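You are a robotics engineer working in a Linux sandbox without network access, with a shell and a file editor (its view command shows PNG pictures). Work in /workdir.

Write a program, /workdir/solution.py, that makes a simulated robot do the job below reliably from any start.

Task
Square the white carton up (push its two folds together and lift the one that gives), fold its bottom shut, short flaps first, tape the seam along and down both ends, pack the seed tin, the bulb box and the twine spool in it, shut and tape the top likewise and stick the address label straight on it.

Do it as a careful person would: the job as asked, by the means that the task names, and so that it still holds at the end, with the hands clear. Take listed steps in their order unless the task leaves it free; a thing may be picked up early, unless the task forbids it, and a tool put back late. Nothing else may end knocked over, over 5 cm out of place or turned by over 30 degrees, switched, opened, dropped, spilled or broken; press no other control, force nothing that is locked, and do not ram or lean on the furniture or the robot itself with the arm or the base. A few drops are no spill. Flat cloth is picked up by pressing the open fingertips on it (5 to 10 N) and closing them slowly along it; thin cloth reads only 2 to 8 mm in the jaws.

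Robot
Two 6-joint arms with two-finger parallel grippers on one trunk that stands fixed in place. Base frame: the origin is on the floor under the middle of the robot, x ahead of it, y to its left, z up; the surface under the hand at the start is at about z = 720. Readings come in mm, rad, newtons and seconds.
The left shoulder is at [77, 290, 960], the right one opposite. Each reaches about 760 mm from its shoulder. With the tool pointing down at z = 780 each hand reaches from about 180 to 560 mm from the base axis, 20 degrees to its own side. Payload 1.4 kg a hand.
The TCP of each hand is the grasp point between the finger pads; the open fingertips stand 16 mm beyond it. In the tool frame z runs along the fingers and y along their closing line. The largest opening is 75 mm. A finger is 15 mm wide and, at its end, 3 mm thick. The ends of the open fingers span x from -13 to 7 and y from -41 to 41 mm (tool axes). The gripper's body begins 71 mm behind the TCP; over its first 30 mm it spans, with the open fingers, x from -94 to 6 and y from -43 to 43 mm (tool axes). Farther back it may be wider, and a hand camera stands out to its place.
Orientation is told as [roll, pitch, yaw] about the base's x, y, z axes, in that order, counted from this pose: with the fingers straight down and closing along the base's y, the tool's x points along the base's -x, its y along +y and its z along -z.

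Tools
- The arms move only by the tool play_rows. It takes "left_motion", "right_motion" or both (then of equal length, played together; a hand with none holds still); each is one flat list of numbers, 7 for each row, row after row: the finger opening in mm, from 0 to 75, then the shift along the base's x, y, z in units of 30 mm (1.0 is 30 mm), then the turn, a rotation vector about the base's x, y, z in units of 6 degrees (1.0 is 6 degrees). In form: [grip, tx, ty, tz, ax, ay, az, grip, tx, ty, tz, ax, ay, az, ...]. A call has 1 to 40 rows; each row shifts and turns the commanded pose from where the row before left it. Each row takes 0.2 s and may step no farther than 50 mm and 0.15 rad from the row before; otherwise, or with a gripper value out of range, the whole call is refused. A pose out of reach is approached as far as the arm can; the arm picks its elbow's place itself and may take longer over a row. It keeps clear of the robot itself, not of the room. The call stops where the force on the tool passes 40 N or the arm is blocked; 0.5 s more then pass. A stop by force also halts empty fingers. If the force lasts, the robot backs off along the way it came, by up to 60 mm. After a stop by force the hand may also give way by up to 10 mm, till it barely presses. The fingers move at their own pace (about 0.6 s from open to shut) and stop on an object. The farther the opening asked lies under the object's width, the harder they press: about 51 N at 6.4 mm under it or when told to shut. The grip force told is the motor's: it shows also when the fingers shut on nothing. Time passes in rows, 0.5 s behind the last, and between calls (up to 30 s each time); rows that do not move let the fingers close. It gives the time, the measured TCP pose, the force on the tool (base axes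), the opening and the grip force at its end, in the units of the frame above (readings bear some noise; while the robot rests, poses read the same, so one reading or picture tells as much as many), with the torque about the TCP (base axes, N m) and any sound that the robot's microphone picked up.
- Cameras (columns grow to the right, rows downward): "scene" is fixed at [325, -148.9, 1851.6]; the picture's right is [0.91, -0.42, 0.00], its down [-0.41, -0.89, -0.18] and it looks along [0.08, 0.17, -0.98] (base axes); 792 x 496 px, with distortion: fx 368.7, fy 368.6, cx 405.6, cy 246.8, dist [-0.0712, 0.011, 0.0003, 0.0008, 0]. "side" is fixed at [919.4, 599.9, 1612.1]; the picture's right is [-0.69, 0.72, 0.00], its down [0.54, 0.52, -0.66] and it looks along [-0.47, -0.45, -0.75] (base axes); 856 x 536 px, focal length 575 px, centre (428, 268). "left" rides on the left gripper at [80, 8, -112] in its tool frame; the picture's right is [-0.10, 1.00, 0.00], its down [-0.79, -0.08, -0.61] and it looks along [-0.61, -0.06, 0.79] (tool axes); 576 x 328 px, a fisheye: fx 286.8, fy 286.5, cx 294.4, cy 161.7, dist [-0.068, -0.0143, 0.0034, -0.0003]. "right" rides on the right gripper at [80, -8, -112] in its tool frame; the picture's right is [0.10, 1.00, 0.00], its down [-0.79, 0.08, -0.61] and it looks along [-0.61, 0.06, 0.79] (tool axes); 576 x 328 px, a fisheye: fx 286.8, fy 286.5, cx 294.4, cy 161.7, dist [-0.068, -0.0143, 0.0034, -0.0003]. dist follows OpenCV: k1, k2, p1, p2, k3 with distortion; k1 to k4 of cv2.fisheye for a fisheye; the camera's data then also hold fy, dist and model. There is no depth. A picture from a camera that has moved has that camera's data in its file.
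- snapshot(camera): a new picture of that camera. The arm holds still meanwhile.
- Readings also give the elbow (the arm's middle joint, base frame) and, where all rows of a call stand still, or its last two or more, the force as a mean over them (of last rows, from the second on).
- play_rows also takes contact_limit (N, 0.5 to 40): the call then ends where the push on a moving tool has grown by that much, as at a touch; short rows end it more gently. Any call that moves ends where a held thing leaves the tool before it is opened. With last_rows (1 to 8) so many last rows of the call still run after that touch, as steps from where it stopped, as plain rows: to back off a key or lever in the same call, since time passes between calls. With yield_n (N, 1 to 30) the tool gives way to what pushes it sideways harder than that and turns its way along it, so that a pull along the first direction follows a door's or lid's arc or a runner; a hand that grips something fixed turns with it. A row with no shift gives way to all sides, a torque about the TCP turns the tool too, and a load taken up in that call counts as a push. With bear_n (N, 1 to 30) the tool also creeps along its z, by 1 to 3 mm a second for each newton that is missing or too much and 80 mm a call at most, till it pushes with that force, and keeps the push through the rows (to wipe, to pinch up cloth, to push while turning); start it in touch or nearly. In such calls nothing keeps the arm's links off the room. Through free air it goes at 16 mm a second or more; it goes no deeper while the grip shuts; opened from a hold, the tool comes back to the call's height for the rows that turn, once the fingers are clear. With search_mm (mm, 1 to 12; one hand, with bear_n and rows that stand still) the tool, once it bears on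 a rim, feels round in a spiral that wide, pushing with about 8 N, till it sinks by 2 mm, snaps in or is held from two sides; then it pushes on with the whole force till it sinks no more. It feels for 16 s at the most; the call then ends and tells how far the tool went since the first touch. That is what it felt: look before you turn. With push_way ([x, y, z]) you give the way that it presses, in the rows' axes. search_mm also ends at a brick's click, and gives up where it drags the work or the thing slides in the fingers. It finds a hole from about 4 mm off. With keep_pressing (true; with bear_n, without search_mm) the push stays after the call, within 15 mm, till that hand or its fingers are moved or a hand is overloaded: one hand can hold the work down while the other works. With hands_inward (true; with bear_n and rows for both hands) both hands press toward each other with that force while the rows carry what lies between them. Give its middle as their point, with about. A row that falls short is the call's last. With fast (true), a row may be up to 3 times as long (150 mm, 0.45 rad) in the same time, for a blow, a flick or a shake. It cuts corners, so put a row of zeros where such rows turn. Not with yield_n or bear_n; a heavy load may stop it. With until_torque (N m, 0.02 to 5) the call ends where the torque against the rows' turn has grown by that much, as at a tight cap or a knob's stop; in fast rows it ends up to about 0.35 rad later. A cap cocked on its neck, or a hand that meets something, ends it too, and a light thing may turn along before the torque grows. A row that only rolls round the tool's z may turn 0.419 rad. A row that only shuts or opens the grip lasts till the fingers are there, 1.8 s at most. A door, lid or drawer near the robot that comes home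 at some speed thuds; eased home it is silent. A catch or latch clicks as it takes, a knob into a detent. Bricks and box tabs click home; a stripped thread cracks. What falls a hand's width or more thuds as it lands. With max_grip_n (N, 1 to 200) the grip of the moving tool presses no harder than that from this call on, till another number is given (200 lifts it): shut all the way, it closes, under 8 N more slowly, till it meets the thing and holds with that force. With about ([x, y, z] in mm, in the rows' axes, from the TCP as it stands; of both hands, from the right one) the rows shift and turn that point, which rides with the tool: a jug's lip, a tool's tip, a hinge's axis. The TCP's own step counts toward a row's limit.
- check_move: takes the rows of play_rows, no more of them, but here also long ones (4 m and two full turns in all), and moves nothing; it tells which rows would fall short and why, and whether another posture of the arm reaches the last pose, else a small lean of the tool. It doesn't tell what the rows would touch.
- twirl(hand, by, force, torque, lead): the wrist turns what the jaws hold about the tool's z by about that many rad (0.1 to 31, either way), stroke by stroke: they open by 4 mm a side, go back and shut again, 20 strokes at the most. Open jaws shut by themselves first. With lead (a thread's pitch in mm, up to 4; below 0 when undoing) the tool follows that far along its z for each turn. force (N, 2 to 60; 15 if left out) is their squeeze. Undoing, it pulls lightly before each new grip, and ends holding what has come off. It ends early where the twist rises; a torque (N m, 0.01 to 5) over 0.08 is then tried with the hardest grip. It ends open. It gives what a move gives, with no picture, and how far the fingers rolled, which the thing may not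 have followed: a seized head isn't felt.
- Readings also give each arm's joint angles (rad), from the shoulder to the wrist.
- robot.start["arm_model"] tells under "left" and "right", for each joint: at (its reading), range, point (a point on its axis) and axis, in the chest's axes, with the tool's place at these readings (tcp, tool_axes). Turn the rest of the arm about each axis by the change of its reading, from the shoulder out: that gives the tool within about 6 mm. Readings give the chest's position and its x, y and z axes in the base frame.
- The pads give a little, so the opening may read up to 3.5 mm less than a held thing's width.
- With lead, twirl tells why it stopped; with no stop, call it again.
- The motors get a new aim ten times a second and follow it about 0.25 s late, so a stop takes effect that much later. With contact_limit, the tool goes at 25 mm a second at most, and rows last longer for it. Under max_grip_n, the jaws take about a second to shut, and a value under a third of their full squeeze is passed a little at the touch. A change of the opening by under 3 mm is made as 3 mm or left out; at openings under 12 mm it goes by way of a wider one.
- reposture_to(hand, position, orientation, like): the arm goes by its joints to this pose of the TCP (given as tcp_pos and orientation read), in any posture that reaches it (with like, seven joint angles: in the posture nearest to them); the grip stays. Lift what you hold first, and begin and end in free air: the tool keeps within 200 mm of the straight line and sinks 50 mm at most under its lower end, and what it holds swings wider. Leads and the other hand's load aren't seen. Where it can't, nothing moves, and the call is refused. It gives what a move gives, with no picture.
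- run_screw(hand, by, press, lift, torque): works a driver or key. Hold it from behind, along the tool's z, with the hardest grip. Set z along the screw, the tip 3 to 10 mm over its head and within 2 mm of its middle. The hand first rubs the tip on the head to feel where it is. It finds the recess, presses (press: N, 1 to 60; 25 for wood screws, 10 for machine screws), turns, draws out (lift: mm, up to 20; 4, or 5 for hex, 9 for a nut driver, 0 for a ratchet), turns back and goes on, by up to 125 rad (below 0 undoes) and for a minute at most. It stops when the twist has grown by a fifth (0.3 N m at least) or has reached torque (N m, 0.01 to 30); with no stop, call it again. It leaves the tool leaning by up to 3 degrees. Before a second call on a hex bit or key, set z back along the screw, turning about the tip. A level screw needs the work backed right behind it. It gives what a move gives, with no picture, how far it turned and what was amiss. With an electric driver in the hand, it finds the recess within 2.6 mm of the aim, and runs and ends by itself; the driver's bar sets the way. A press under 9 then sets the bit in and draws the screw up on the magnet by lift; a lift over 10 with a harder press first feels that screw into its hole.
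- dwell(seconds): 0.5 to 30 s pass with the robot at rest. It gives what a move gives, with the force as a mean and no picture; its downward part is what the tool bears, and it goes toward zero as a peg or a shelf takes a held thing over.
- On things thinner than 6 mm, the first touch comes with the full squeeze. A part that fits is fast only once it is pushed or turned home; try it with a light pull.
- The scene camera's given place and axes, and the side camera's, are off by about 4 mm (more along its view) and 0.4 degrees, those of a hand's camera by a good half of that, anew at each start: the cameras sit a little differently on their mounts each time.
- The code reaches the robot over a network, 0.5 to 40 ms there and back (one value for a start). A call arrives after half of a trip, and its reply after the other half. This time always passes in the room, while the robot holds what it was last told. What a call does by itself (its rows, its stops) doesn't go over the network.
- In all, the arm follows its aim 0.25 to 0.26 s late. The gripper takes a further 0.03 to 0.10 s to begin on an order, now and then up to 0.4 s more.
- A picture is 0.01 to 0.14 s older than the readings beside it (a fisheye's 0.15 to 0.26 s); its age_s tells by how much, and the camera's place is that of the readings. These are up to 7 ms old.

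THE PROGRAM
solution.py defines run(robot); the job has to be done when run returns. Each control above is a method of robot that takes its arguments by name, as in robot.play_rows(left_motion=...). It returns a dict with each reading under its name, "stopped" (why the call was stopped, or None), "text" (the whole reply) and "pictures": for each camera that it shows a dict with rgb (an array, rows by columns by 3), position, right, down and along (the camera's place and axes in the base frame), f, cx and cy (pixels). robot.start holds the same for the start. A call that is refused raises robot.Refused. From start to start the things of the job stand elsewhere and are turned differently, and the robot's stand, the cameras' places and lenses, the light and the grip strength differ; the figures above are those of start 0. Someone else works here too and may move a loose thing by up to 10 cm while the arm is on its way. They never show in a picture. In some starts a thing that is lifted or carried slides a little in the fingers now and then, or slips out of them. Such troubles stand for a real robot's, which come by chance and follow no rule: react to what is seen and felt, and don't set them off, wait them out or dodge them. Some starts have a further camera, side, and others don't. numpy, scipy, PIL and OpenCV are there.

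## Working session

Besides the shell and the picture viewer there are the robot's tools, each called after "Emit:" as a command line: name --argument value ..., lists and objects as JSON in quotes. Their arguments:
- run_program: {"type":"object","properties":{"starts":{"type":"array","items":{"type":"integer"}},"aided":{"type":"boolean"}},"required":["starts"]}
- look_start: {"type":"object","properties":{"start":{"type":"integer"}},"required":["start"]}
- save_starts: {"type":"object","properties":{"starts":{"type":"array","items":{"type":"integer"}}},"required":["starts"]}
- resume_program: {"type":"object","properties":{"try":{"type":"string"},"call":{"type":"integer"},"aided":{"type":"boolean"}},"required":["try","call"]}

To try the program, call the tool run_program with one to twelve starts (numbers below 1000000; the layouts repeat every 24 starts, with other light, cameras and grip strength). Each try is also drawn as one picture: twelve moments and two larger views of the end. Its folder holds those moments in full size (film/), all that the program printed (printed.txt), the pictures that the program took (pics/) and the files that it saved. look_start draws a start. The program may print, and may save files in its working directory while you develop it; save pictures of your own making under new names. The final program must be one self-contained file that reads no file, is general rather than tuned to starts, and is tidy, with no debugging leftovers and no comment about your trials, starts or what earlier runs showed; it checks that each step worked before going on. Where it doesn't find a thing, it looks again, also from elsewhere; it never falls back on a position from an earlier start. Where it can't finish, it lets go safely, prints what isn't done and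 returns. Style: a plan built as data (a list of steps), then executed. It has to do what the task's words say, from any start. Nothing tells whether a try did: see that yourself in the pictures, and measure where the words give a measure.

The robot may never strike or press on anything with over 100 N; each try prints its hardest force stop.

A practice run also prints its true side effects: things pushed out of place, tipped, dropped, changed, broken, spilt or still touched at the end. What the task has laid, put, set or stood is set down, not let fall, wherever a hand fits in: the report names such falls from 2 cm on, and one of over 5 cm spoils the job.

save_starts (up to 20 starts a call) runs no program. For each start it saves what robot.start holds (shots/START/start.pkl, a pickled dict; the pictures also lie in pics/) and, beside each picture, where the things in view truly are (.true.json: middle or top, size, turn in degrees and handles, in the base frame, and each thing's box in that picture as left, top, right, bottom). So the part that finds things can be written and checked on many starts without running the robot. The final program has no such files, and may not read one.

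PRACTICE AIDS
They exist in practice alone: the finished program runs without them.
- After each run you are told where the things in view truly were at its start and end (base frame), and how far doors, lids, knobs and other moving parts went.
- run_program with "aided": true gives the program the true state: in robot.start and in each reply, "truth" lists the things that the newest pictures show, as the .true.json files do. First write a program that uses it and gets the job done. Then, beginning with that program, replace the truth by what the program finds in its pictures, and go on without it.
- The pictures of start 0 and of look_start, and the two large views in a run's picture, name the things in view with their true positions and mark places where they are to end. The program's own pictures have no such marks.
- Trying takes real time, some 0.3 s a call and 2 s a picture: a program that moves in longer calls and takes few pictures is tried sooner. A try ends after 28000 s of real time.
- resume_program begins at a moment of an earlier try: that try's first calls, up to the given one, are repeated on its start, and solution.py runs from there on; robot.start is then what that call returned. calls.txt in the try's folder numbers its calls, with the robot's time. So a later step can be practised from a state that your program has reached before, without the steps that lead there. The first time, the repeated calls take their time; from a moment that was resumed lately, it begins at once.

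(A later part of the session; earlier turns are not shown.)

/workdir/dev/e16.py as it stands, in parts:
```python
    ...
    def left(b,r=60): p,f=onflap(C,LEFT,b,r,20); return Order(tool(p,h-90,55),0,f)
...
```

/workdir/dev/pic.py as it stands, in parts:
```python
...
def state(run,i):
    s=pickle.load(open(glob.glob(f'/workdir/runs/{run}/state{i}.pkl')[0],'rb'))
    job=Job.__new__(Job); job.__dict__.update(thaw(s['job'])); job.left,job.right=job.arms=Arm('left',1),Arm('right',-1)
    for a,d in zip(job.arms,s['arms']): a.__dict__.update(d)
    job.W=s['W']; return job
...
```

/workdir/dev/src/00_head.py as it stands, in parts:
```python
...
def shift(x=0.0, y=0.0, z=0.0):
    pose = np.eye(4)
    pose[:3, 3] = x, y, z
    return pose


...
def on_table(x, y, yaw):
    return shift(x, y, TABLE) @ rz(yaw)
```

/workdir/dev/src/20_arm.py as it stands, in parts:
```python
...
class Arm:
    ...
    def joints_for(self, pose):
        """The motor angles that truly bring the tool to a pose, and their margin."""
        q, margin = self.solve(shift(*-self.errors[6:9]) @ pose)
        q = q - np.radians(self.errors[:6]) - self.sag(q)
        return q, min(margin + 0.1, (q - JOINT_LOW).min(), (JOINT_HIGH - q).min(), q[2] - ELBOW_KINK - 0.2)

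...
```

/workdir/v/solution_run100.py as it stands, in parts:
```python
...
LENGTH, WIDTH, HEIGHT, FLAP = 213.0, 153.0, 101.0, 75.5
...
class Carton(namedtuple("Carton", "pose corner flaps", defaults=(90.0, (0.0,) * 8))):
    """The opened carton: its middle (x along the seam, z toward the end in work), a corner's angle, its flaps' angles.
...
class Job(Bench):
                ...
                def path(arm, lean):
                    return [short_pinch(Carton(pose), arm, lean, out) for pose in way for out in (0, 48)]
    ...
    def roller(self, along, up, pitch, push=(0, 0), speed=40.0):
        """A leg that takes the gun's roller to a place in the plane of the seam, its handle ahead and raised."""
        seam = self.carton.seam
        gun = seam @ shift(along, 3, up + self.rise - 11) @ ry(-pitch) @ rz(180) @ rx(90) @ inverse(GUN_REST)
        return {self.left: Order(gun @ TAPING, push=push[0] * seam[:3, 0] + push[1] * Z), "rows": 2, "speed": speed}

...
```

```bash
cd /workdir/dev; cat > d27.py <<'EOF'
from pic import *
import os
way=[(-137,70,70),(-132,-45,75),(-117,-6,75),(-88,18,50),(17,12,45),(57,12,45),(102,12,25),(123,15,20),(123,-8,20),(117,-55,20),(117,-52,60),(157,-45,60),(157,80,55)]
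J=[state(os.path.basename(os.path.dirname(r)),13) for r in sorted(glob.glob('/workdir/runs/09[479]_*/state13.pkl'))]
for P in ((485,20,44),(500,5,44),(512,6,43),(520,8,42),(473,26,44)):
    M=[]
    for j in J:
        j.rise=6; j.carton=Carton(on_table(*P)@shift(z=HEIGHT/2+FLAP),90,(90,)*4+(0,)*4)
        M.append([int(100*j.left.joints_for(j.roller(*w)[j.left].to)[1]) for w in way])
    print(P,np.min(M,0),np.sort(np.min(M,1))[:8],[j.roller(*w)[j.left].to[:3,3].round() for w in (way[6],way[7],way[12])])
print(np.std([j.left.errors for j in J],0), np.mean([j.left.errors for j in J],0))
EOF
python3 d27.py; sed -n '/^def tool/,/^$/p' src/00_head.py;  sed -n '1,32p' src/20_arm.py
```

```text
(485, 20, 44) [109  74  85  88  71  64  48  41  43  45  65  59  41] [41 44 44 45 45 47 47 48] [array([ 667.,  200., 1012.]), array([ 689.,  221., 1001.]), array([ 653.,  186., 1143.])]
(500, 5, 44) [117  78  93  89  74  67  51  22  26  35  68  62  23] [22 39 40 41 43 44 45 47] [array([ 682.,  185., 1012.]), array([ 704.,  206., 1001.]), array([ 668.,  171., 1143.])]
(512, 6, 43) [119  78  95  90  72  65  30 -11 -11  -1  66  61 -11] [-11  14  16  17  20  22  24  26] [array([ 698.,  183., 1012.]), array([ 719.,  204., 1001.]), array([ 683.,  169., 1143.])]
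(520, 8, 42) [121  79  95  91  69  63   2 -24 -21 -11  64  57 -16] [-24 -11 -11 -11 -11 -10 -10  -2] [array([ 709.,  182., 1012.]), array([ 731.,  202., 1001.]), array([ 694.,  168., 1143.])]
(473, 26, 44) [105  69  80  85  70  63  46  43  43  43  64  58  53] [43 43 44 44 45 46 47 47] [array([ 655.,  206., 1012.]), array([ 677.,  227., 1001.]), array([ 641.,  192., 1143.])]
[0.5 0.4 0.3 2.  1.6 1.9 9.5 5.5 2.8 2.  1.3 2.3 0.1 0.1 0.1] [-0.  -0.8  0.3  0.8  0.3 -0.9  7.7  0.9 -0.7  0.2  0.2  0.2 -0.1 -0.1 -0.1]
# ---------------------------------------------------------------- arms

JOINT_LOW = np.array([-2.583, -1.536, 0.035, -1.536, 0.035, -2.059])
JOINT_HIGH = np.array([3.019, 2.059, 3.054, 1.536, 3.107, 2.059])
UPPER_ARM, FOREARM, ELBOW_KINK = 264.0, np.hypot(245, 60), np.arctan2(60, 245)
FLANGE = shift(166.3, 0, -44) @ ry(90)
STIFFNESS = np.array([80.0, 80, 80, 10, 10, 10])          # of the motors, N m / rad
GIVE = np.radians([0.07, 0.07, 0.08, 0.55, 0.55, 0.55])   # behind the motors, rad / N m
BACKLASH = np.radians([0.15, 0, 0, 0, 0.1, 0.12])
FRICTION = np.radians([0.35, 0.35, 0.35, 0.85, 0.85, 0.7])  # how far each joint stays behind its command
GEARING = np.radians([0.14, 0.135, 0.16, 0.4, 0.4, 0.4])  # how much farther for each N m that it bears
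DROOP = np.radians([0.1, 0.2, 0.2, 0.05, 0.1, 0.05])
LEAD = np.array([0, 0, 0, 0.7, 0.4, 0.4])                 # rows by which the wrist trails the other joints
FINGERTIP = 16.0
PARKED = np.array([-1.0, -0.25, 1.95, 0.95, 1.57, 0.0])


def tool(tip, heading=0.0, tilt=0.0, roll=0.0):
    """The hand with its fingertips at a point, tilted from upright to point toward a heading."""
    return shift(*tip) @ rz(heading) @ ry(-tilt) @ rz(roll) @ ry(180) @ shift(z=-FINGERTIP)


# What an arm does in one leg: where to (a pose or joint angles), the finger opening, the push at the end.
Order = namedtuple("Order", "to grip push", defaults=(None, None, (0, 0, 0)))
# One moment of a leg: the joint angles, the way in which each joint goes, the push, the finger opening.
Stage = namedtuple("Stage", "q way push grip")


class Arm:
    """One arm: its kinematics, its errors as calibrated, and what it was last told."""

    def __init__(self, name, side):
```

```bash
cd /workdir && ls dev/src && wc -l dev/src/* && cat dev/src/50_job.py
```

```text
00_head.py
10_camera.py
15_shapes.py
20_arm.py
30_flat.py
35_things.py
40_carton.py
50_job.py
55_steps.py
   107 dev/src/00_head.py
    64 dev/src/10_camera.py
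   101 dev/src/15_shapes.py
   392 dev/src/20_arm.py
   134 dev/src/30_flat.py
   133 dev/src/35_things.py
   141 dev/src/40_carton.py
   119 dev/src/50_job.py
   809 dev/src/55_steps.py
  2000 total
# ---------------------------------------------------------------- knowing the table

# Views of the flat carton for calibration: inward heading, tilt, roll, the camera's distance.
VIEWS = ((95, 40, -5, 400), (65, 30, 35, 350), (5, 55, 125, 390), (-20, 55, 175, 300),
         (-20, 30, 15, 360), (65, 10, -65, 370), (90, 50, -165, 400), (60, 55, -120, 380))
FIXED = [block(np.eye(4), (230, 2000), (-1500, 1500), (0, TABLE)), block(np.eye(4), (-200, 153), (-360, 360), (0, 960))]
UNSURVEYED = block(np.eye(4), (230, 2000), (-1500, 1500), (TABLE, TABLE + 65))


class Bench(Rig):
    """The rig, and what is known about the things on the table."""

    def __init__(self, robot):
        super().__init__(robot)
        self.flat = self.carton = None
        self.outcomes = []      # the ways in which the carton may have come to lie since it was last seen
        self.things, self.board = {}, []

    def around(self, *without):
        """The board and the things on the table as blocks."""
        parts = [part for name, pose in self.things.items() if name not in without for part in solids(name, pose)]
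        return self.board + (parts if self.things else [UNSURVEYED])

    def obstacles(self, *without):
        """All that an arm can run into, without the named things and the numbered panels of the carton."""
        panels = self.carton.panels() if self.carton else []
        return FIXED + self.around(*without) + [panel for i, panel in enumerate(panels) if i not in without]

    def go(self, orders, speed=240.0):
        self.travel({arm: to if isinstance(to, Order) else Order(to) for arm, to in orders.items()}, self.obstacles(), speed)

    def park(self, *arms):
        away = [arm for arm in arms or self.arms if not arm.parked]
        if away:
            self.go({arm: PARKED for arm in away})
        for arm in away:
            self.anchor(arm, PARKED)

    def overviews(self):
        """Pictures from above: as things are, then with the arms out of the way on this side or that."""
        yield self.scene()
        for swing in (0, -0.5, 0.5):
            self.go({arm: PARKED + [swing, 0, 0, 0, 0, 0] for arm in self.arms})
            yield self.scene()

    def close_views(self):
        """Pictures of the table from the hands."""
        for x, y in ((420, 480), (600, 450), (420, 250), (620, 220)):
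            views = {}
            for arm in self.arms:
                target = np.array([x, arm.side * y, TABLE])
                poses = [arm.view(target, bearing(target - arm.base), tilt, 0, distance)
                         for distance in (380, 450) for tilt in (5, 20)]
                views[arm] = Order(arm.choose(poses, lambda pose: [pose], 75, self.obstacles()), 75)
            self.go(views)
            yield from self.glance(*self.arms)

    def search(self, what, finder, more=()):
        for picture in chain(self.overviews(), more):
            found = finder(picture)
            if found is not None:
                return found
        raise Failed(f"the {what} is not to be seen")

    def see_flat(self):
        self.flat = self.search("flat carton", find_flat)
        return self.flat

    def see_lying(self):
        """The pose that the lying carton would have if flat, and how far it is open."""
        self.flat, self.carton = self.search("carton", lambda picture: find_lying(picture, self.flat, self.shapes()))
        return self.flat, self.carton.corner if self.carton else 0

    def see_carton(self):
        guesses = self.outcomes or [self.carton]
        self.carton = self.search("carton", lambda picture: find_carton(picture, guesses, self.shapes()))
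        self.outcomes = []
        return self.carton

    def glimpse(self, flaps):
        """Look at the carton, whose flaps should be at these angles now, past the arms; give the picture."""
        guess, picture = self.carton.folded(flaps), self.scene()
        self.carton = find_carton(picture, [guess], self.shapes()) or guess
        return picture

    def see(self, name):
        pose = self.things[name] = self.search(name, lambda picture: find_thing(picture, name), self.close_views())
        if name == LABEL:   # its free end is toward the robot
            self.things[LABEL] = pose @ rz(0 if pose[:2, 0] @ pose[:2, 3] > 0 else 180)
            self.things[FEEDER] = self.things[LABEL] @ shift(26)
        return self.things[name]

    def shapes(self):
        return np.vstack([arm.shape(arm.joints, arm.grip) for arm in self.arms])

    def calibrate_arms(self):
        """Find the scene camera's distance and each arm's errors from views of the flat carton, whose size is known."""
        for arm in self.arms:
            self.anchor(arm, PARKED)
        self.scene_pose = self.search("flat carton", lambda picture: locate_flat(picture, True)[0])
        self.board = find_board(self.scene(), self.see_flat())
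        for arm in self.arms:
            flat, views, stuck = self.see_flat(), [], np.zeros(6)
            for heading, tilt, roll, distance in VIEWS:
                poses = [arm.view(flat[:3, 3] + (x, 0, 10), -arm.side * heading, tilt, -arm.side * roll, distance)
                         for x in (0, 40, -30, 80)]
                poses = [pose for pose in poses if arm.ease([pose], 75, self.obstacles()) > 10]
                if poses:
                    self.go({arm: Order(poses[0], 75)})
                    views.append((*self.glance(arm), arm.bent))
                    stuck += np.clip(arm.aim - arm.joints, -0.01, 0.01) * arm.way
            arm.friction = arm.friction + stuck / (len(views) + 4)
            self.park(arm)
            if not calibrate(arm, views, flat):
                raise Failed(f"the {arm.name} arm could not be calibrated")

    def survey(self):
        for name in (LABEL, TIN, BULBS, SPOOL, GUN):
            self.see(name)
```

```bash
cd /workdir && cat dev/src/00_head.py dev/src/20_arm.py
```

```text
"""Set up a flat carton, pack it, tape it shut and label it, with two soft-jointed arms.

Lengths are in mm and angles in degrees (joint angles in rad). A pose is a 4 x 4 matrix.
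"""
import re
from collections import namedtuple
from contextlib import suppress
from functools import lru_cache
from itertools import chain, product

import cv2
import numpy as np
from scipy import ndimage
from scipy.optimize import least_squares
from scipy.spatial.distance import cdist
from scipy.spatial.transform import Rotation

TABLE = 720.0
X, Y, Z = np.eye(3)
inverse = np.linalg.inv
norm = np.linalg.norm


class Failed(Exception):
    """A step did not work."""


# ---------------------------------------------------------------- geometry

def unit(vector):
    vector = np.asarray(vector, float)
    return vector / (norm(vector, axis=-1, keepdims=True) + 1e-12)


def wrap(angle, period=360.0):
    return (angle + period / 2) % period - period / 2


def sin(angle):
    return np.sin(np.radians(angle))


def cos(angle):
    return np.cos(np.radians(angle))


def bearing(vector):
    return np.degrees(np.arctan2(vector[1], vector[0]))


def shift(x=0.0, y=0.0, z=0.0):
    pose = np.eye(4)
    pose[:3, 3] = x, y, z
    return pose


def rx(angle):
    c, s = cos(angle), sin(angle)
    return np.array([[1, 0, 0, 0], [0, c, -s, 0], [0, s, c, 0], [0, 0, 0, 1.0]])


def ry(angle):
    c, s = cos(angle), sin(angle)
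    return np.array([[c, 0, s, 0], [0, 1, 0, 0], [-s, 0, c, 0], [0, 0, 0, 1.0]])


def rz(angle):
    c, s = cos(angle), sin(angle)
    return np.array([[c, -s, 0, 0], [s, c, 0, 0], [0, 0, 1, 0], [0, 0, 0, 1.0]])


def twist(six):
    """The pose made of a shift and a rotation vector."""
    pose = shift(*six[:3])
    pose[:3, :3] = cv2.Rodrigues(np.radians(np.asarray(six[3:], float)))[0]
    return pose


def nudged(pose, six):
    """The pose shifted, and turned about its own origin, in the base's axes."""
    result = shift(*(pose[:3, 3] + six[:3]))
    result[:3, :3] = twist(six)[:3, :3] @ pose[:3, :3]
    return result


def difference(start, end):
    """The six numbers that nudge one pose onto the other."""
    turn = Rotation.from_matrix(end[:3, :3] @ start[:3, :3].T).as_rotvec(degrees=True)
    return np.r_[end[:3, 3] - start[:3, 3], turn]


def between(start, end, part):
    return nudged(start, difference(start, end) * part)


def close(pose, other, distance, turn):
    """Whether two poses agree, as seen from above."""
    off = difference(pose, other)
    return norm(off[:2]) < distance and abs(off[5]) < turn


def carry(pose, points):
    return np.asarray(points, float) @ pose[:3, :3].T + pose[:3, 3]


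def on_table(x, y, yaw):
    return shift(x, y, TABLE) @ rz(yaw)
# ---------------------------------------------------------------- arms

JOINT_LOW = np.array([-2.583, -1.536, 0.035, -1.536, 0.035, -2.059])
JOINT_HIGH = np.array([3.019, 2.059, 3.054, 1.536, 3.107, 2.059])
UPPER_ARM, FOREARM, ELBOW_KINK = 264.0, np.hypot(245, 60), np.arctan2(60, 245)
FLANGE = shift(166.3, 0, -44) @ ry(90)
STIFFNESS = np.array([80.0, 80, 80, 10, 10, 10])          # of the motors, N m / rad
GIVE = np.radians([0.07, 0.07, 0.08, 0.55, 0.55, 0.55])   # behind the motors, rad / N m
BACKLASH = np.radians([0.15, 0, 0, 0, 0.1, 0.12])
FRICTION = np.radians([0.35, 0.35, 0.35, 0.85, 0.85, 0.7])  # how far each joint stays behind its command
GEARING = np.radians([0.14, 0.135, 0.16, 0.4, 0.4, 0.4])  # how much farther for each N m that it bears
DROOP = np.radians([0.1, 0.2, 0.2, 0.05, 0.1, 0.05])
LEAD = np.array([0, 0, 0, 0.7, 0.4, 0.4])                 # rows by which the wrist trails the other joints
FINGERTIP = 16.0
PARKED = np.array([-1.0, -0.25, 1.95, 0.95, 1.57, 0.0])


def tool(tip, heading=0.0, tilt=0.0, roll=0.0):
    """The hand with its fingertips at a point, tilted from upright to point toward a heading."""
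    return shift(*tip) @ rz(heading) @ ry(-tilt) @ rz(roll) @ ry(180) @ shift(z=-FINGERTIP)


# What an arm does in one leg: where to (a pose or joint angles), the finger opening, the push at the end.
Order = namedtuple("Order", "to grip push", defaults=(None, None, (0, 0, 0)))
# One moment of a leg: the joint angles, the way in which each joint goes, the push, the finger opening.
Stage = namedtuple("Stage", "q way push grip")


class Arm:
    """One arm: its kinematics, its errors as calibrated, and what it was last told."""

    def __init__(self, name, side):
        self.name, self.side = name, side
        self.base = np.array([60, 300 * side, 960.0])
        self.mount = shift(79.55, 7.75 * side, -112) @ rz(5.6 * side) @ ry(-37.8) @ rz(90)
        self.errors = np.zeros(15)      # joint zeros, the base's place, the camera's mount
        self.friction = FRICTION
        self.trim = np.zeros((2, 6))    # friction and bias beyond the usual, at the present place
        self.unload()
        self.push = np.zeros(3)
        self.grip = 75.0
        self.way = np.zeros(6)          # the direction in which each joint last moved
        self.aim = self.sent = self.joints = self.width = None

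    def unload(self):
        self.load = (0.0, np.zeros(3))  # weight in N and its place in the tool frame
        self.held = np.zeros((0, 4))    # the shape of what the hand holds
        self.taken = None               # its name, the place it came from, and the grasp
        self.point = Z * FINGERTIP      # where pushes act, in the tool frame

    def links(self, q):
        """The frames of the six joints and of the tool."""
        a, s = np.degrees(q), self.side
        frames = [shift(*self.base) @ rz(-s * a[0])]
        for step in (shift(20) @ ry(a[1]), shift(z=UPPER_ARM) @ ry(a[2] - 90), shift(245, 0, 60) @ ry(a[3]),
                     shift(74) @ rz(s * (a[4] - 90)), rx(-s * a[5]), FLANGE):
            frames.append(frames[-1] @ step)
        return frames

    def solve(self, pose):
        """Nominal joint angles for a pose, and their margin to the limits (negative: out of reach)."""
        wrist = carry(pose, [-44, 0, -166.3]) - self.base
        yaw = bearing(wrist)
        fingers = (rz(-yaw) @ pose)[:3, 2]
        pitch = np.radians(wrap(bearing([fingers[0], -fingers[2]]) - 60) + 60)
        swing = np.arcsin(np.clip(fingers[1], -1, 1))
        out, up = norm(wrist[:2]) - 20 - 74 * np.cos(pitch), wrist[2] + 74 * np.sin(pitch)
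        bend = (out ** 2 + up ** 2 - UPPER_ARM ** 2 - FOREARM ** 2) / (2 * UPPER_ARM * FOREARM)
        elbow = np.arccos(np.clip(bend, -1, 0.995))
        shoulder = np.arctan2(out, up) - np.arctan2(FOREARM * np.sin(elbow), UPPER_ARM + FOREARM * np.cos(elbow))
        rest = (rz(yaw) @ ry(np.degrees(pitch)) @ rz(np.degrees(swing))).T @ pose @ ry(-90)
        q = np.array([-self.side * np.radians(yaw), shoulder, elbow + ELBOW_KINK,
                      pitch + np.pi / 2 - shoulder - elbow - ELBOW_KINK, np.pi / 2 + self.side * swing,
                      -self.side * np.arctan2(rest[2, 1], rest[1, 1])])
        return q, min((q - JOINT_LOW).min(), (JOINT_HIGH - q).min(), 2 * (0.98 - bend))

    def jacobian(self, frames, point):
        """How a point of the tool moves with each joint, in m / rad."""
        axes = np.array([-self.side * frames[0][:3, 2], frames[1][:3, 1], frames[2][:3, 1], frames[3][:3, 1],
                         self.side * frames[4][:3, 2], -self.side * frames[5][:3, 0]])
        return np.cross(axes, point - np.array([frame[:3, 3] for frame in frames[:6]])) / 1000

    def load_torque(self, frames):
        return -self.load[0] * self.jacobian(frames, carry(frames[6], self.load[1]))[:, 2]

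    def sag(self, q):
        """How far gravity bends each joint beyond its motor's reading."""
        frames = self.links(q)
        torque = self.load_torque(frames)
        for weight, link, place in ((12, 2, (0, 0, 0)), (6, 3, (0, 0, 0)), (5, 4, (0, 0, 0)), (7, 6, (-40, 0, -105))):
            torque[:link] -= weight * self.jacobian(frames, carry(frames[link], place))[:link, 2]
        return torque * GIVE

    def true_pose(self, bent, errors=None):
        errors = self.errors if errors is None else errors
        return shift(*errors[6:9]) @ self.links(bent + np.radians(errors[:6]))[6]

    def camera_pose(self, bent, errors=None):
        errors = self.errors if errors is None else errors
        return self.true_pose(bent, errors) @ nudged(self.mount, errors[9:15])

    def joints_for(self, pose):
        """The motor angles that truly bring the tool to a pose, and their margin."""
        q, margin = self.solve(shift(*-self.errors[6:9]) @ pose)
        q = q - np.radians(self.errors[:6]) - self.sag(q)
        return q, min(margin + 0.1, (q - JOINT_LOW).min(), (JOINT_HIGH - q).min(), q[2] - ELBOW_KINK - 0.2)

    def shape(self, q, opening):
        """The forearm, the wrist and the hand as balls."""
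        frames = [shift(*self.errors[6:9]) @ frame for frame in self.links(q + np.radians(self.errors[:6]))]
        return np.vstack([moved(frames[2], FOREARM_SHAPE), moved(frames[4], WRIST_SHAPE),
                          moved(self.true_pose(q + self.sag(q)), np.vstack([hand_shape(opening), self.held]))])

    @property
    def bent(self):
        return self.joints + self.sag(self.joints) - BACKLASH * self.way

    @property
    def pose(self):
        """Where the tool is."""
        return self.true_pose(self.bent)

    @property
    def goal(self):
        """Where the tool was last sent."""
        return self.true_pose(self.aim + self.sag(self.aim))

    @property
    def parked(self):
        return norm(self.aim - PARKED) < 0.01

    @property
    def tip(self):
        return carry(self.pose, self.point)

    @property
    def lag(self):
        """How far the fingertips are held back from their goal."""
        return carry(self.goal, self.point) - self.tip

    def view(self, target, heading, tilt, roll, distance):
        """The pose from which the hand's camera sees a point just ahead of the fingers."""
        hand = tool((0, 0, 0), heading, tilt, roll)
        eye = target - hand[:3, :3] @ unit([-0.42, 0, 0.9]) * distance
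        return shift(*(eye - (hand @ self.mount)[:3, 3])) @ hand

    def ease(self, poses, opening, blocks):
        """How easily the arm takes some poses: the least of its room in mm and its joints' margin in 0.01 rad."""
        joints, margins = zip(*map(self.joints_for, poses))
        if min(margins) < 0:
            return 100 * min(margins) - 10
        return min(100 * min(margins), *(gap(self.shape(q, opening), blocks) for q in joints))

    def choose(self, options, poses, opening, blocks, enough=14):
        """The first option whose poses come easily enough, or else the easiest."""
        best = (-np.inf, None)
        for option in options:
            best = max(best, (self.ease(poses(option), opening, blocks), option), key=lambda pair: pair[0])
            if best[0] >= enough:
                break
        if best[0] < -18:
            raise Failed(f"the {self.name} hand has no reach or no room")
        return best[1]

    def route(self, end, opening, blocks, other):
        """Eleven sets of joint angles that lead to others, clear of blocks and the other arm."""
        chance = np.random.default_rng(0)

        def room(q):
            balls = self.shape(q, opening)
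            return min(gap(balls, blocks), apart(balls, other) - 10, norm(balls[7, :2] - self.base[:2]) - 70)

        def escape(q):
            """Short steps from a tight place into the open."""
            way = [q]
            for _ in range(4):
                if room(q) < 38:
                    steps = q + unit(chance.normal(size=(40, 6))) * [0.08, 0.08, 0.08, 0.12, 0.12, 0.1]
                    q = max([q, *steps.clip(JOINT_LOW + 0.03, JOINT_HIGH - 0.03)],
                            key=lambda step: room(step) + room((way[-1] + step) / 2))
                way.append(q)
            return way
        out, back = escape(self.aim), escape(end)
        wanted, best = min(36, room(out[-1]), room(back[-1])) - 4, (-np.inf, None)
        for spread in np.linspace(0, 0.7, 200):
            via = chance.normal(size=6) * [0.7, 0.7, 0.7, 0.7, 0.7, 1] - [0, 0.8, 0.2, 0, 0, 0]
            via = np.clip((out[-1] + back[-1]) / 2 + spread * via, JOINT_LOW + [0.2, 0.2, 0.6, 0.1, 0.2, 0.1], JOINT_HIGH - 0.15)
            least = wanted
            for part, q in product(np.linspace(0.07, 1, 12), (out[-1], back[-1])):
                least = min(least, room(q + (via - q) * part))
                if least <= best[0]:
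                    break
            else:
                best = least, via
                if least == wanted:
                    break
        if best[0] < min(8, wanted - 8):
            raise Failed(f"the {self.name} arm finds no free way")
        return np.array([*out, best[1], *back[::-1]])

    def leg(self, start, target, count):
        """Joint angles along a straight leg to a pose, or to other joint angles."""
        parts = np.arange(1, count + 1) / count
        if target.ndim == 1:
            return [start + (target - start) * part for part in parts]
        origin = self.true_pose(start + self.sag(start))
        whole = difference(origin, target)
        path = [self.joints_for(nudged(origin, whole * part)) for part in parts]
        if min(margin for _, margin in path) < -0.12:
            raise Failed(f"the {self.name} hand cannot reach {target[:3, 3].round()}")
        return [q for q, _ in path]

    def command(self, stage):
        """The pose to ask for so that the joints, against friction and load, come to their angles and give a push."""
        frames = self.links(stage.q)
        torque = self.jacobian(frames, carry(frames[6], self.point)) @ stage.push
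        friction = self.friction + self.trim[0] + GEARING * abs(torque - self.sag(stage.q) / GIVE)
        q = stage.q + friction * stage.way + self.trim[1] - DROOP + (torque - self.load_torque(frames)) / STIFFNESS
        return self.links(np.clip(q, JOINT_LOW + 0.01, JOINT_HIGH - 0.01))[6]

    def slackened(self, stage):
        """The stage with friction bearing part of the load, where the command is far enough off to seem blocked."""
        frames = self.links(stage.q)
        if self.load[0] < 2 or norm((self.command(stage) - frames[6])[:3, 3]) < 42:
            return stage
        return stage._replace(way=0.4 * np.sign(self.load_torque(frames).round(2)))

    def follow(self, order, count):
        """The stages of one leg; the first only takes up the friction."""
        path = np.array([self.aim] + self.leg(self.aim, self.aim if order.to is None else order.to, count))
        pushes = np.linspace(self.push, self.push if order.to is None else order.push, count + 1)
        steps = np.diff(path, axis=0)
        self.aim, self.push = path[-1], pushes[-1]
        self.grip = self.grip if order.grip is None else float(order.grip)
        stages = []
        for q, came, goes, push in zip(path, [steps[0], *steps], [0, *steps[1:], 0], pushes):
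            self.way = np.clip(self.way + came / np.radians(0.15), -1, 1)
            stages.append(Stage(q + LEAD * goes, self.way, push, self.grip))
        return stages

    def learn(self):
        """Trim the commands by what the joints lack of their aim, and set out for the rest."""
        lack = np.clip(self.aim - self.joints, -0.015, 0.015)
        lack *= abs(lack) > 0.0015
        self.trim = np.clip(self.trim + [lack * self.way / 2, lack * abs(self.way) / 2], -0.012, 0.012)
        self.way = np.where(lack, np.sign(lack), self.way)

    def duration(self, order, speed):
        """The rows that a leg needs."""
        rows = 0 if order.grip is None else abs(order.grip - self.grip) / 25
        if order.to is not None:
            whole = difference(self.goal, order.to if order.to.ndim == 2 else self.true_pose(order.to))
            rows = max(rows, max(norm(whole[:3]), 3 * norm(whole[3:])) / (0.2 * speed))
        return int(np.ceil(rows))


class Rig:
    """Both arms and the cameras."""

    def __init__(self, robot):
        self.robot, self.heard = robot, ""
        self.scene_pose = None      # the scene camera's, once it is known better than told
        self.left, self.right = self.arms = Arm("left", 1), Arm("right", -1)
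        self.read(robot.start)
        for arm in self.arms:
            arm.aim, arm.sent = arm.joints, arm.links(arm.joints)[6]

    def read(self, reply):
        for arm in self.arms:
            arm.joints = np.delete(reply[arm.name + "_joint angles"], 2)
            arm.width = reply[arm.name + "_width"]
        self.heard += reply.get("heard") or ""
        return reply

    def wait(self, seconds=0.5):
        self.read(self.robot.dwell(seconds=seconds))

    def send(self, arm, q):
        """Command joint angles by an absolute order, so that the arm's command is known."""
        pose = arm.links(q)[6]
        angles = Rotation.from_matrix((pose @ ry(180))[:3, :3]).as_euler("xyz")
        with suppress(self.robot.Refused):
            self.read(self.robot.reposture_to(hand=arm.name, position=pose[:3, 3].tolist(), orientation=angles.tolist(),
                                              like=np.insert(q, 2, 0).tolist()))
        arm.sent = pose

    def anchor(self, arm, q):
        self.send(arm, q)
        arm.aim, arm.way, arm.push = q, np.zeros(6), np.zeros(3)

    def move(self, *legs, speed=150.0, **options):
        """Play legs one after another.

        A leg maps arms to an Order or just its target, and may set its own "speed" in mm/s or least "rows".
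        """
        moving = [arm for arm in self.arms if any(arm in leg for leg in legs)]
        stages = [stage for leg in legs for stage in self.stages(moving, leg, leg.get("speed", speed), leg is legs[0])]
        hitches = 0
        while stages:
            rows, numbers = self.call_rows(moving, stages)
            motions = {arm.name + "_motion": rows[:, i].ravel().tolist() for i, arm in enumerate(moving)}
            reply = self.read(self.robot.play_rows(**motions, **options))
            last = re.search(r"(?:out of reach|stopped in).*?row (\d+)", reply["text"])
            reached = numbers[int(last[1]) - 1 if last else -1]
            hitches += bool(last)
            if reply["stopped"] or hitches > 3:
                for arm, stage in zip(moving, stages[reached]):
                    arm.grip = stage.grip
                for arm in self.arms:
                    self.anchor(arm, arm.joints)
                raise Failed(reply["stopped"] or "a pose is out of reach")
            for arm, stage in zip(moving, stages[reached]) if last else ():
                self.send(arm, arm.solve(arm.command(stage))[0])
            stages = stages[reached + 1:]

    @staticmethod
    def stages(moving, leg, speed, from_rest):
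        """The stages of one leg for all moving arms, whose aims are brought up to date."""
        orders = [leg.get(arm, Order()) for arm in moving]
        orders = [order if isinstance(order, Order) else Order(order) for order in orders]
        count = max(leg.get("rows", 1), *(arm.duration(order, speed) for arm, order in zip(moving, orders)))
        ways = np.array([arm.way for arm in moving])
        stages = list(zip(*(arm.follow(order, count) for arm, order in zip(moving, orders))))
        turning = abs(ways - [stage.way for stage in stages[0]]).max() > 1
        return stages if from_rest or turning else stages[1:]

    @staticmethod
    def call_rows(moving, stages):
        """The rows of one call, for as many stages as fit in, and the number of the stage that each row belongs to."""
        rows, numbers = [], []

        def add(stage):
            steps = np.array([difference(arm.sent, arm.command(own)) for arm, own in zip(moving, stage)])
            parts = int(max(norm(steps[:, :3], axis=1).max() / 49, norm(steps[:, 3:], axis=1).max() / 8.5)) + 1
            rows.extend([np.c_[[own.grip for own in stage], steps / parts / [30, 30, 30, 6, 6, 6]]] * parts)
            numbers.extend([number] * parts)
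            for arm, step in zip(moving, steps):
                arm.sent = nudged(arm.sent, step)
        for number, stage in enumerate(stages):
            add(stage)
            if len(rows) >= 32:
                break
        slack = [arm.slackened(own) for arm, own in zip(moving, stage)]
        if any(a is not b for a, b in zip(slack, stage)):
            for ending in (stage, stage, slack):
                add(ending)
        return np.array(rows), numbers

    def travel(self, orders, blocks, speed=240.0):
        """Take hands through free air by their joints, together where they keep apart."""
        ways = {arm: np.tile(arm.aim, (11, 1)) for arm in self.arms}
        for arm, order in orders.items():
            other, arm.trim = self.arms[arm is self.left], np.zeros((2, 6))
            end = order.to if order.to.ndim == 1 else arm.joints_for(order.to)[0]
            ways[arm] = arm.route(end.clip(JOINT_LOW + 0.03, JOINT_HIGH - 0.03), max(arm.grip, order.grip or 0), blocks,
                                  other.shape(ways[other][-1], other.grip))
        sweeps = [[arm.shape(q, 75) for q in np.linspace(way[:-1], way[1:], 5, axis=1).reshape(-1, 6)]
                  for arm, way in ways.items()]
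        distances = [apart(*pair) for pair in zip(*sweeps)]
        together = min(distances) >= min(40, distances[0], distances[-1]) - 2
        for group in [orders] if together else [[arm] for arm in orders]:
            self.move(*({arm: Order(ways[arm][i], orders[arm].grip if i > 4 else None) for arm in group}
                        for i in range(1, 11) if i == 5 or any((ways[arm][i] != ways[arm][i - 1]).any() for arm in group)),
                      speed=speed)

    def shut(self, force, *arms):
        self.move({**{arm: Order(grip=0) for arm in arms}, "rows": 6}, max_grip_n=force)

    def settle(self, *arms, within=1.2):
        """Bring hands that hang in free air closer to their goals."""
        for _ in range(4):
            self.wait()
            off = [arm for arm in arms if norm(arm.lag) > within]
            if not off:
                return
            for arm in off:
                arm.learn()
            self.move({arm: Order() for arm in off})

    def touch(self, arm, pose, force):
        """Land the fingertips gently, then press; tell how much higher than planned they rest."""
        self.move({arm: shift(z=15) @ pose}, {arm: shift(z=-2) @ pose, "speed": 25}, {arm: Order(pose, push=-force * Z), "rows": 3})
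        return -arm.lag[2]

    def scene(self):
        return Picture(self.robot.snapshot(camera="scene")["pictures"]["scene"], self.scene_pose)

    def glance(self, *arms):
        """Pictures from hand cameras, once the arms have come to rest."""
        self.wait()
        return [Picture(self.robot.snapshot(camera=arm.name)["pictures"][arm.name], arm.camera_pose(arm.bent))
                for arm in arms]
```

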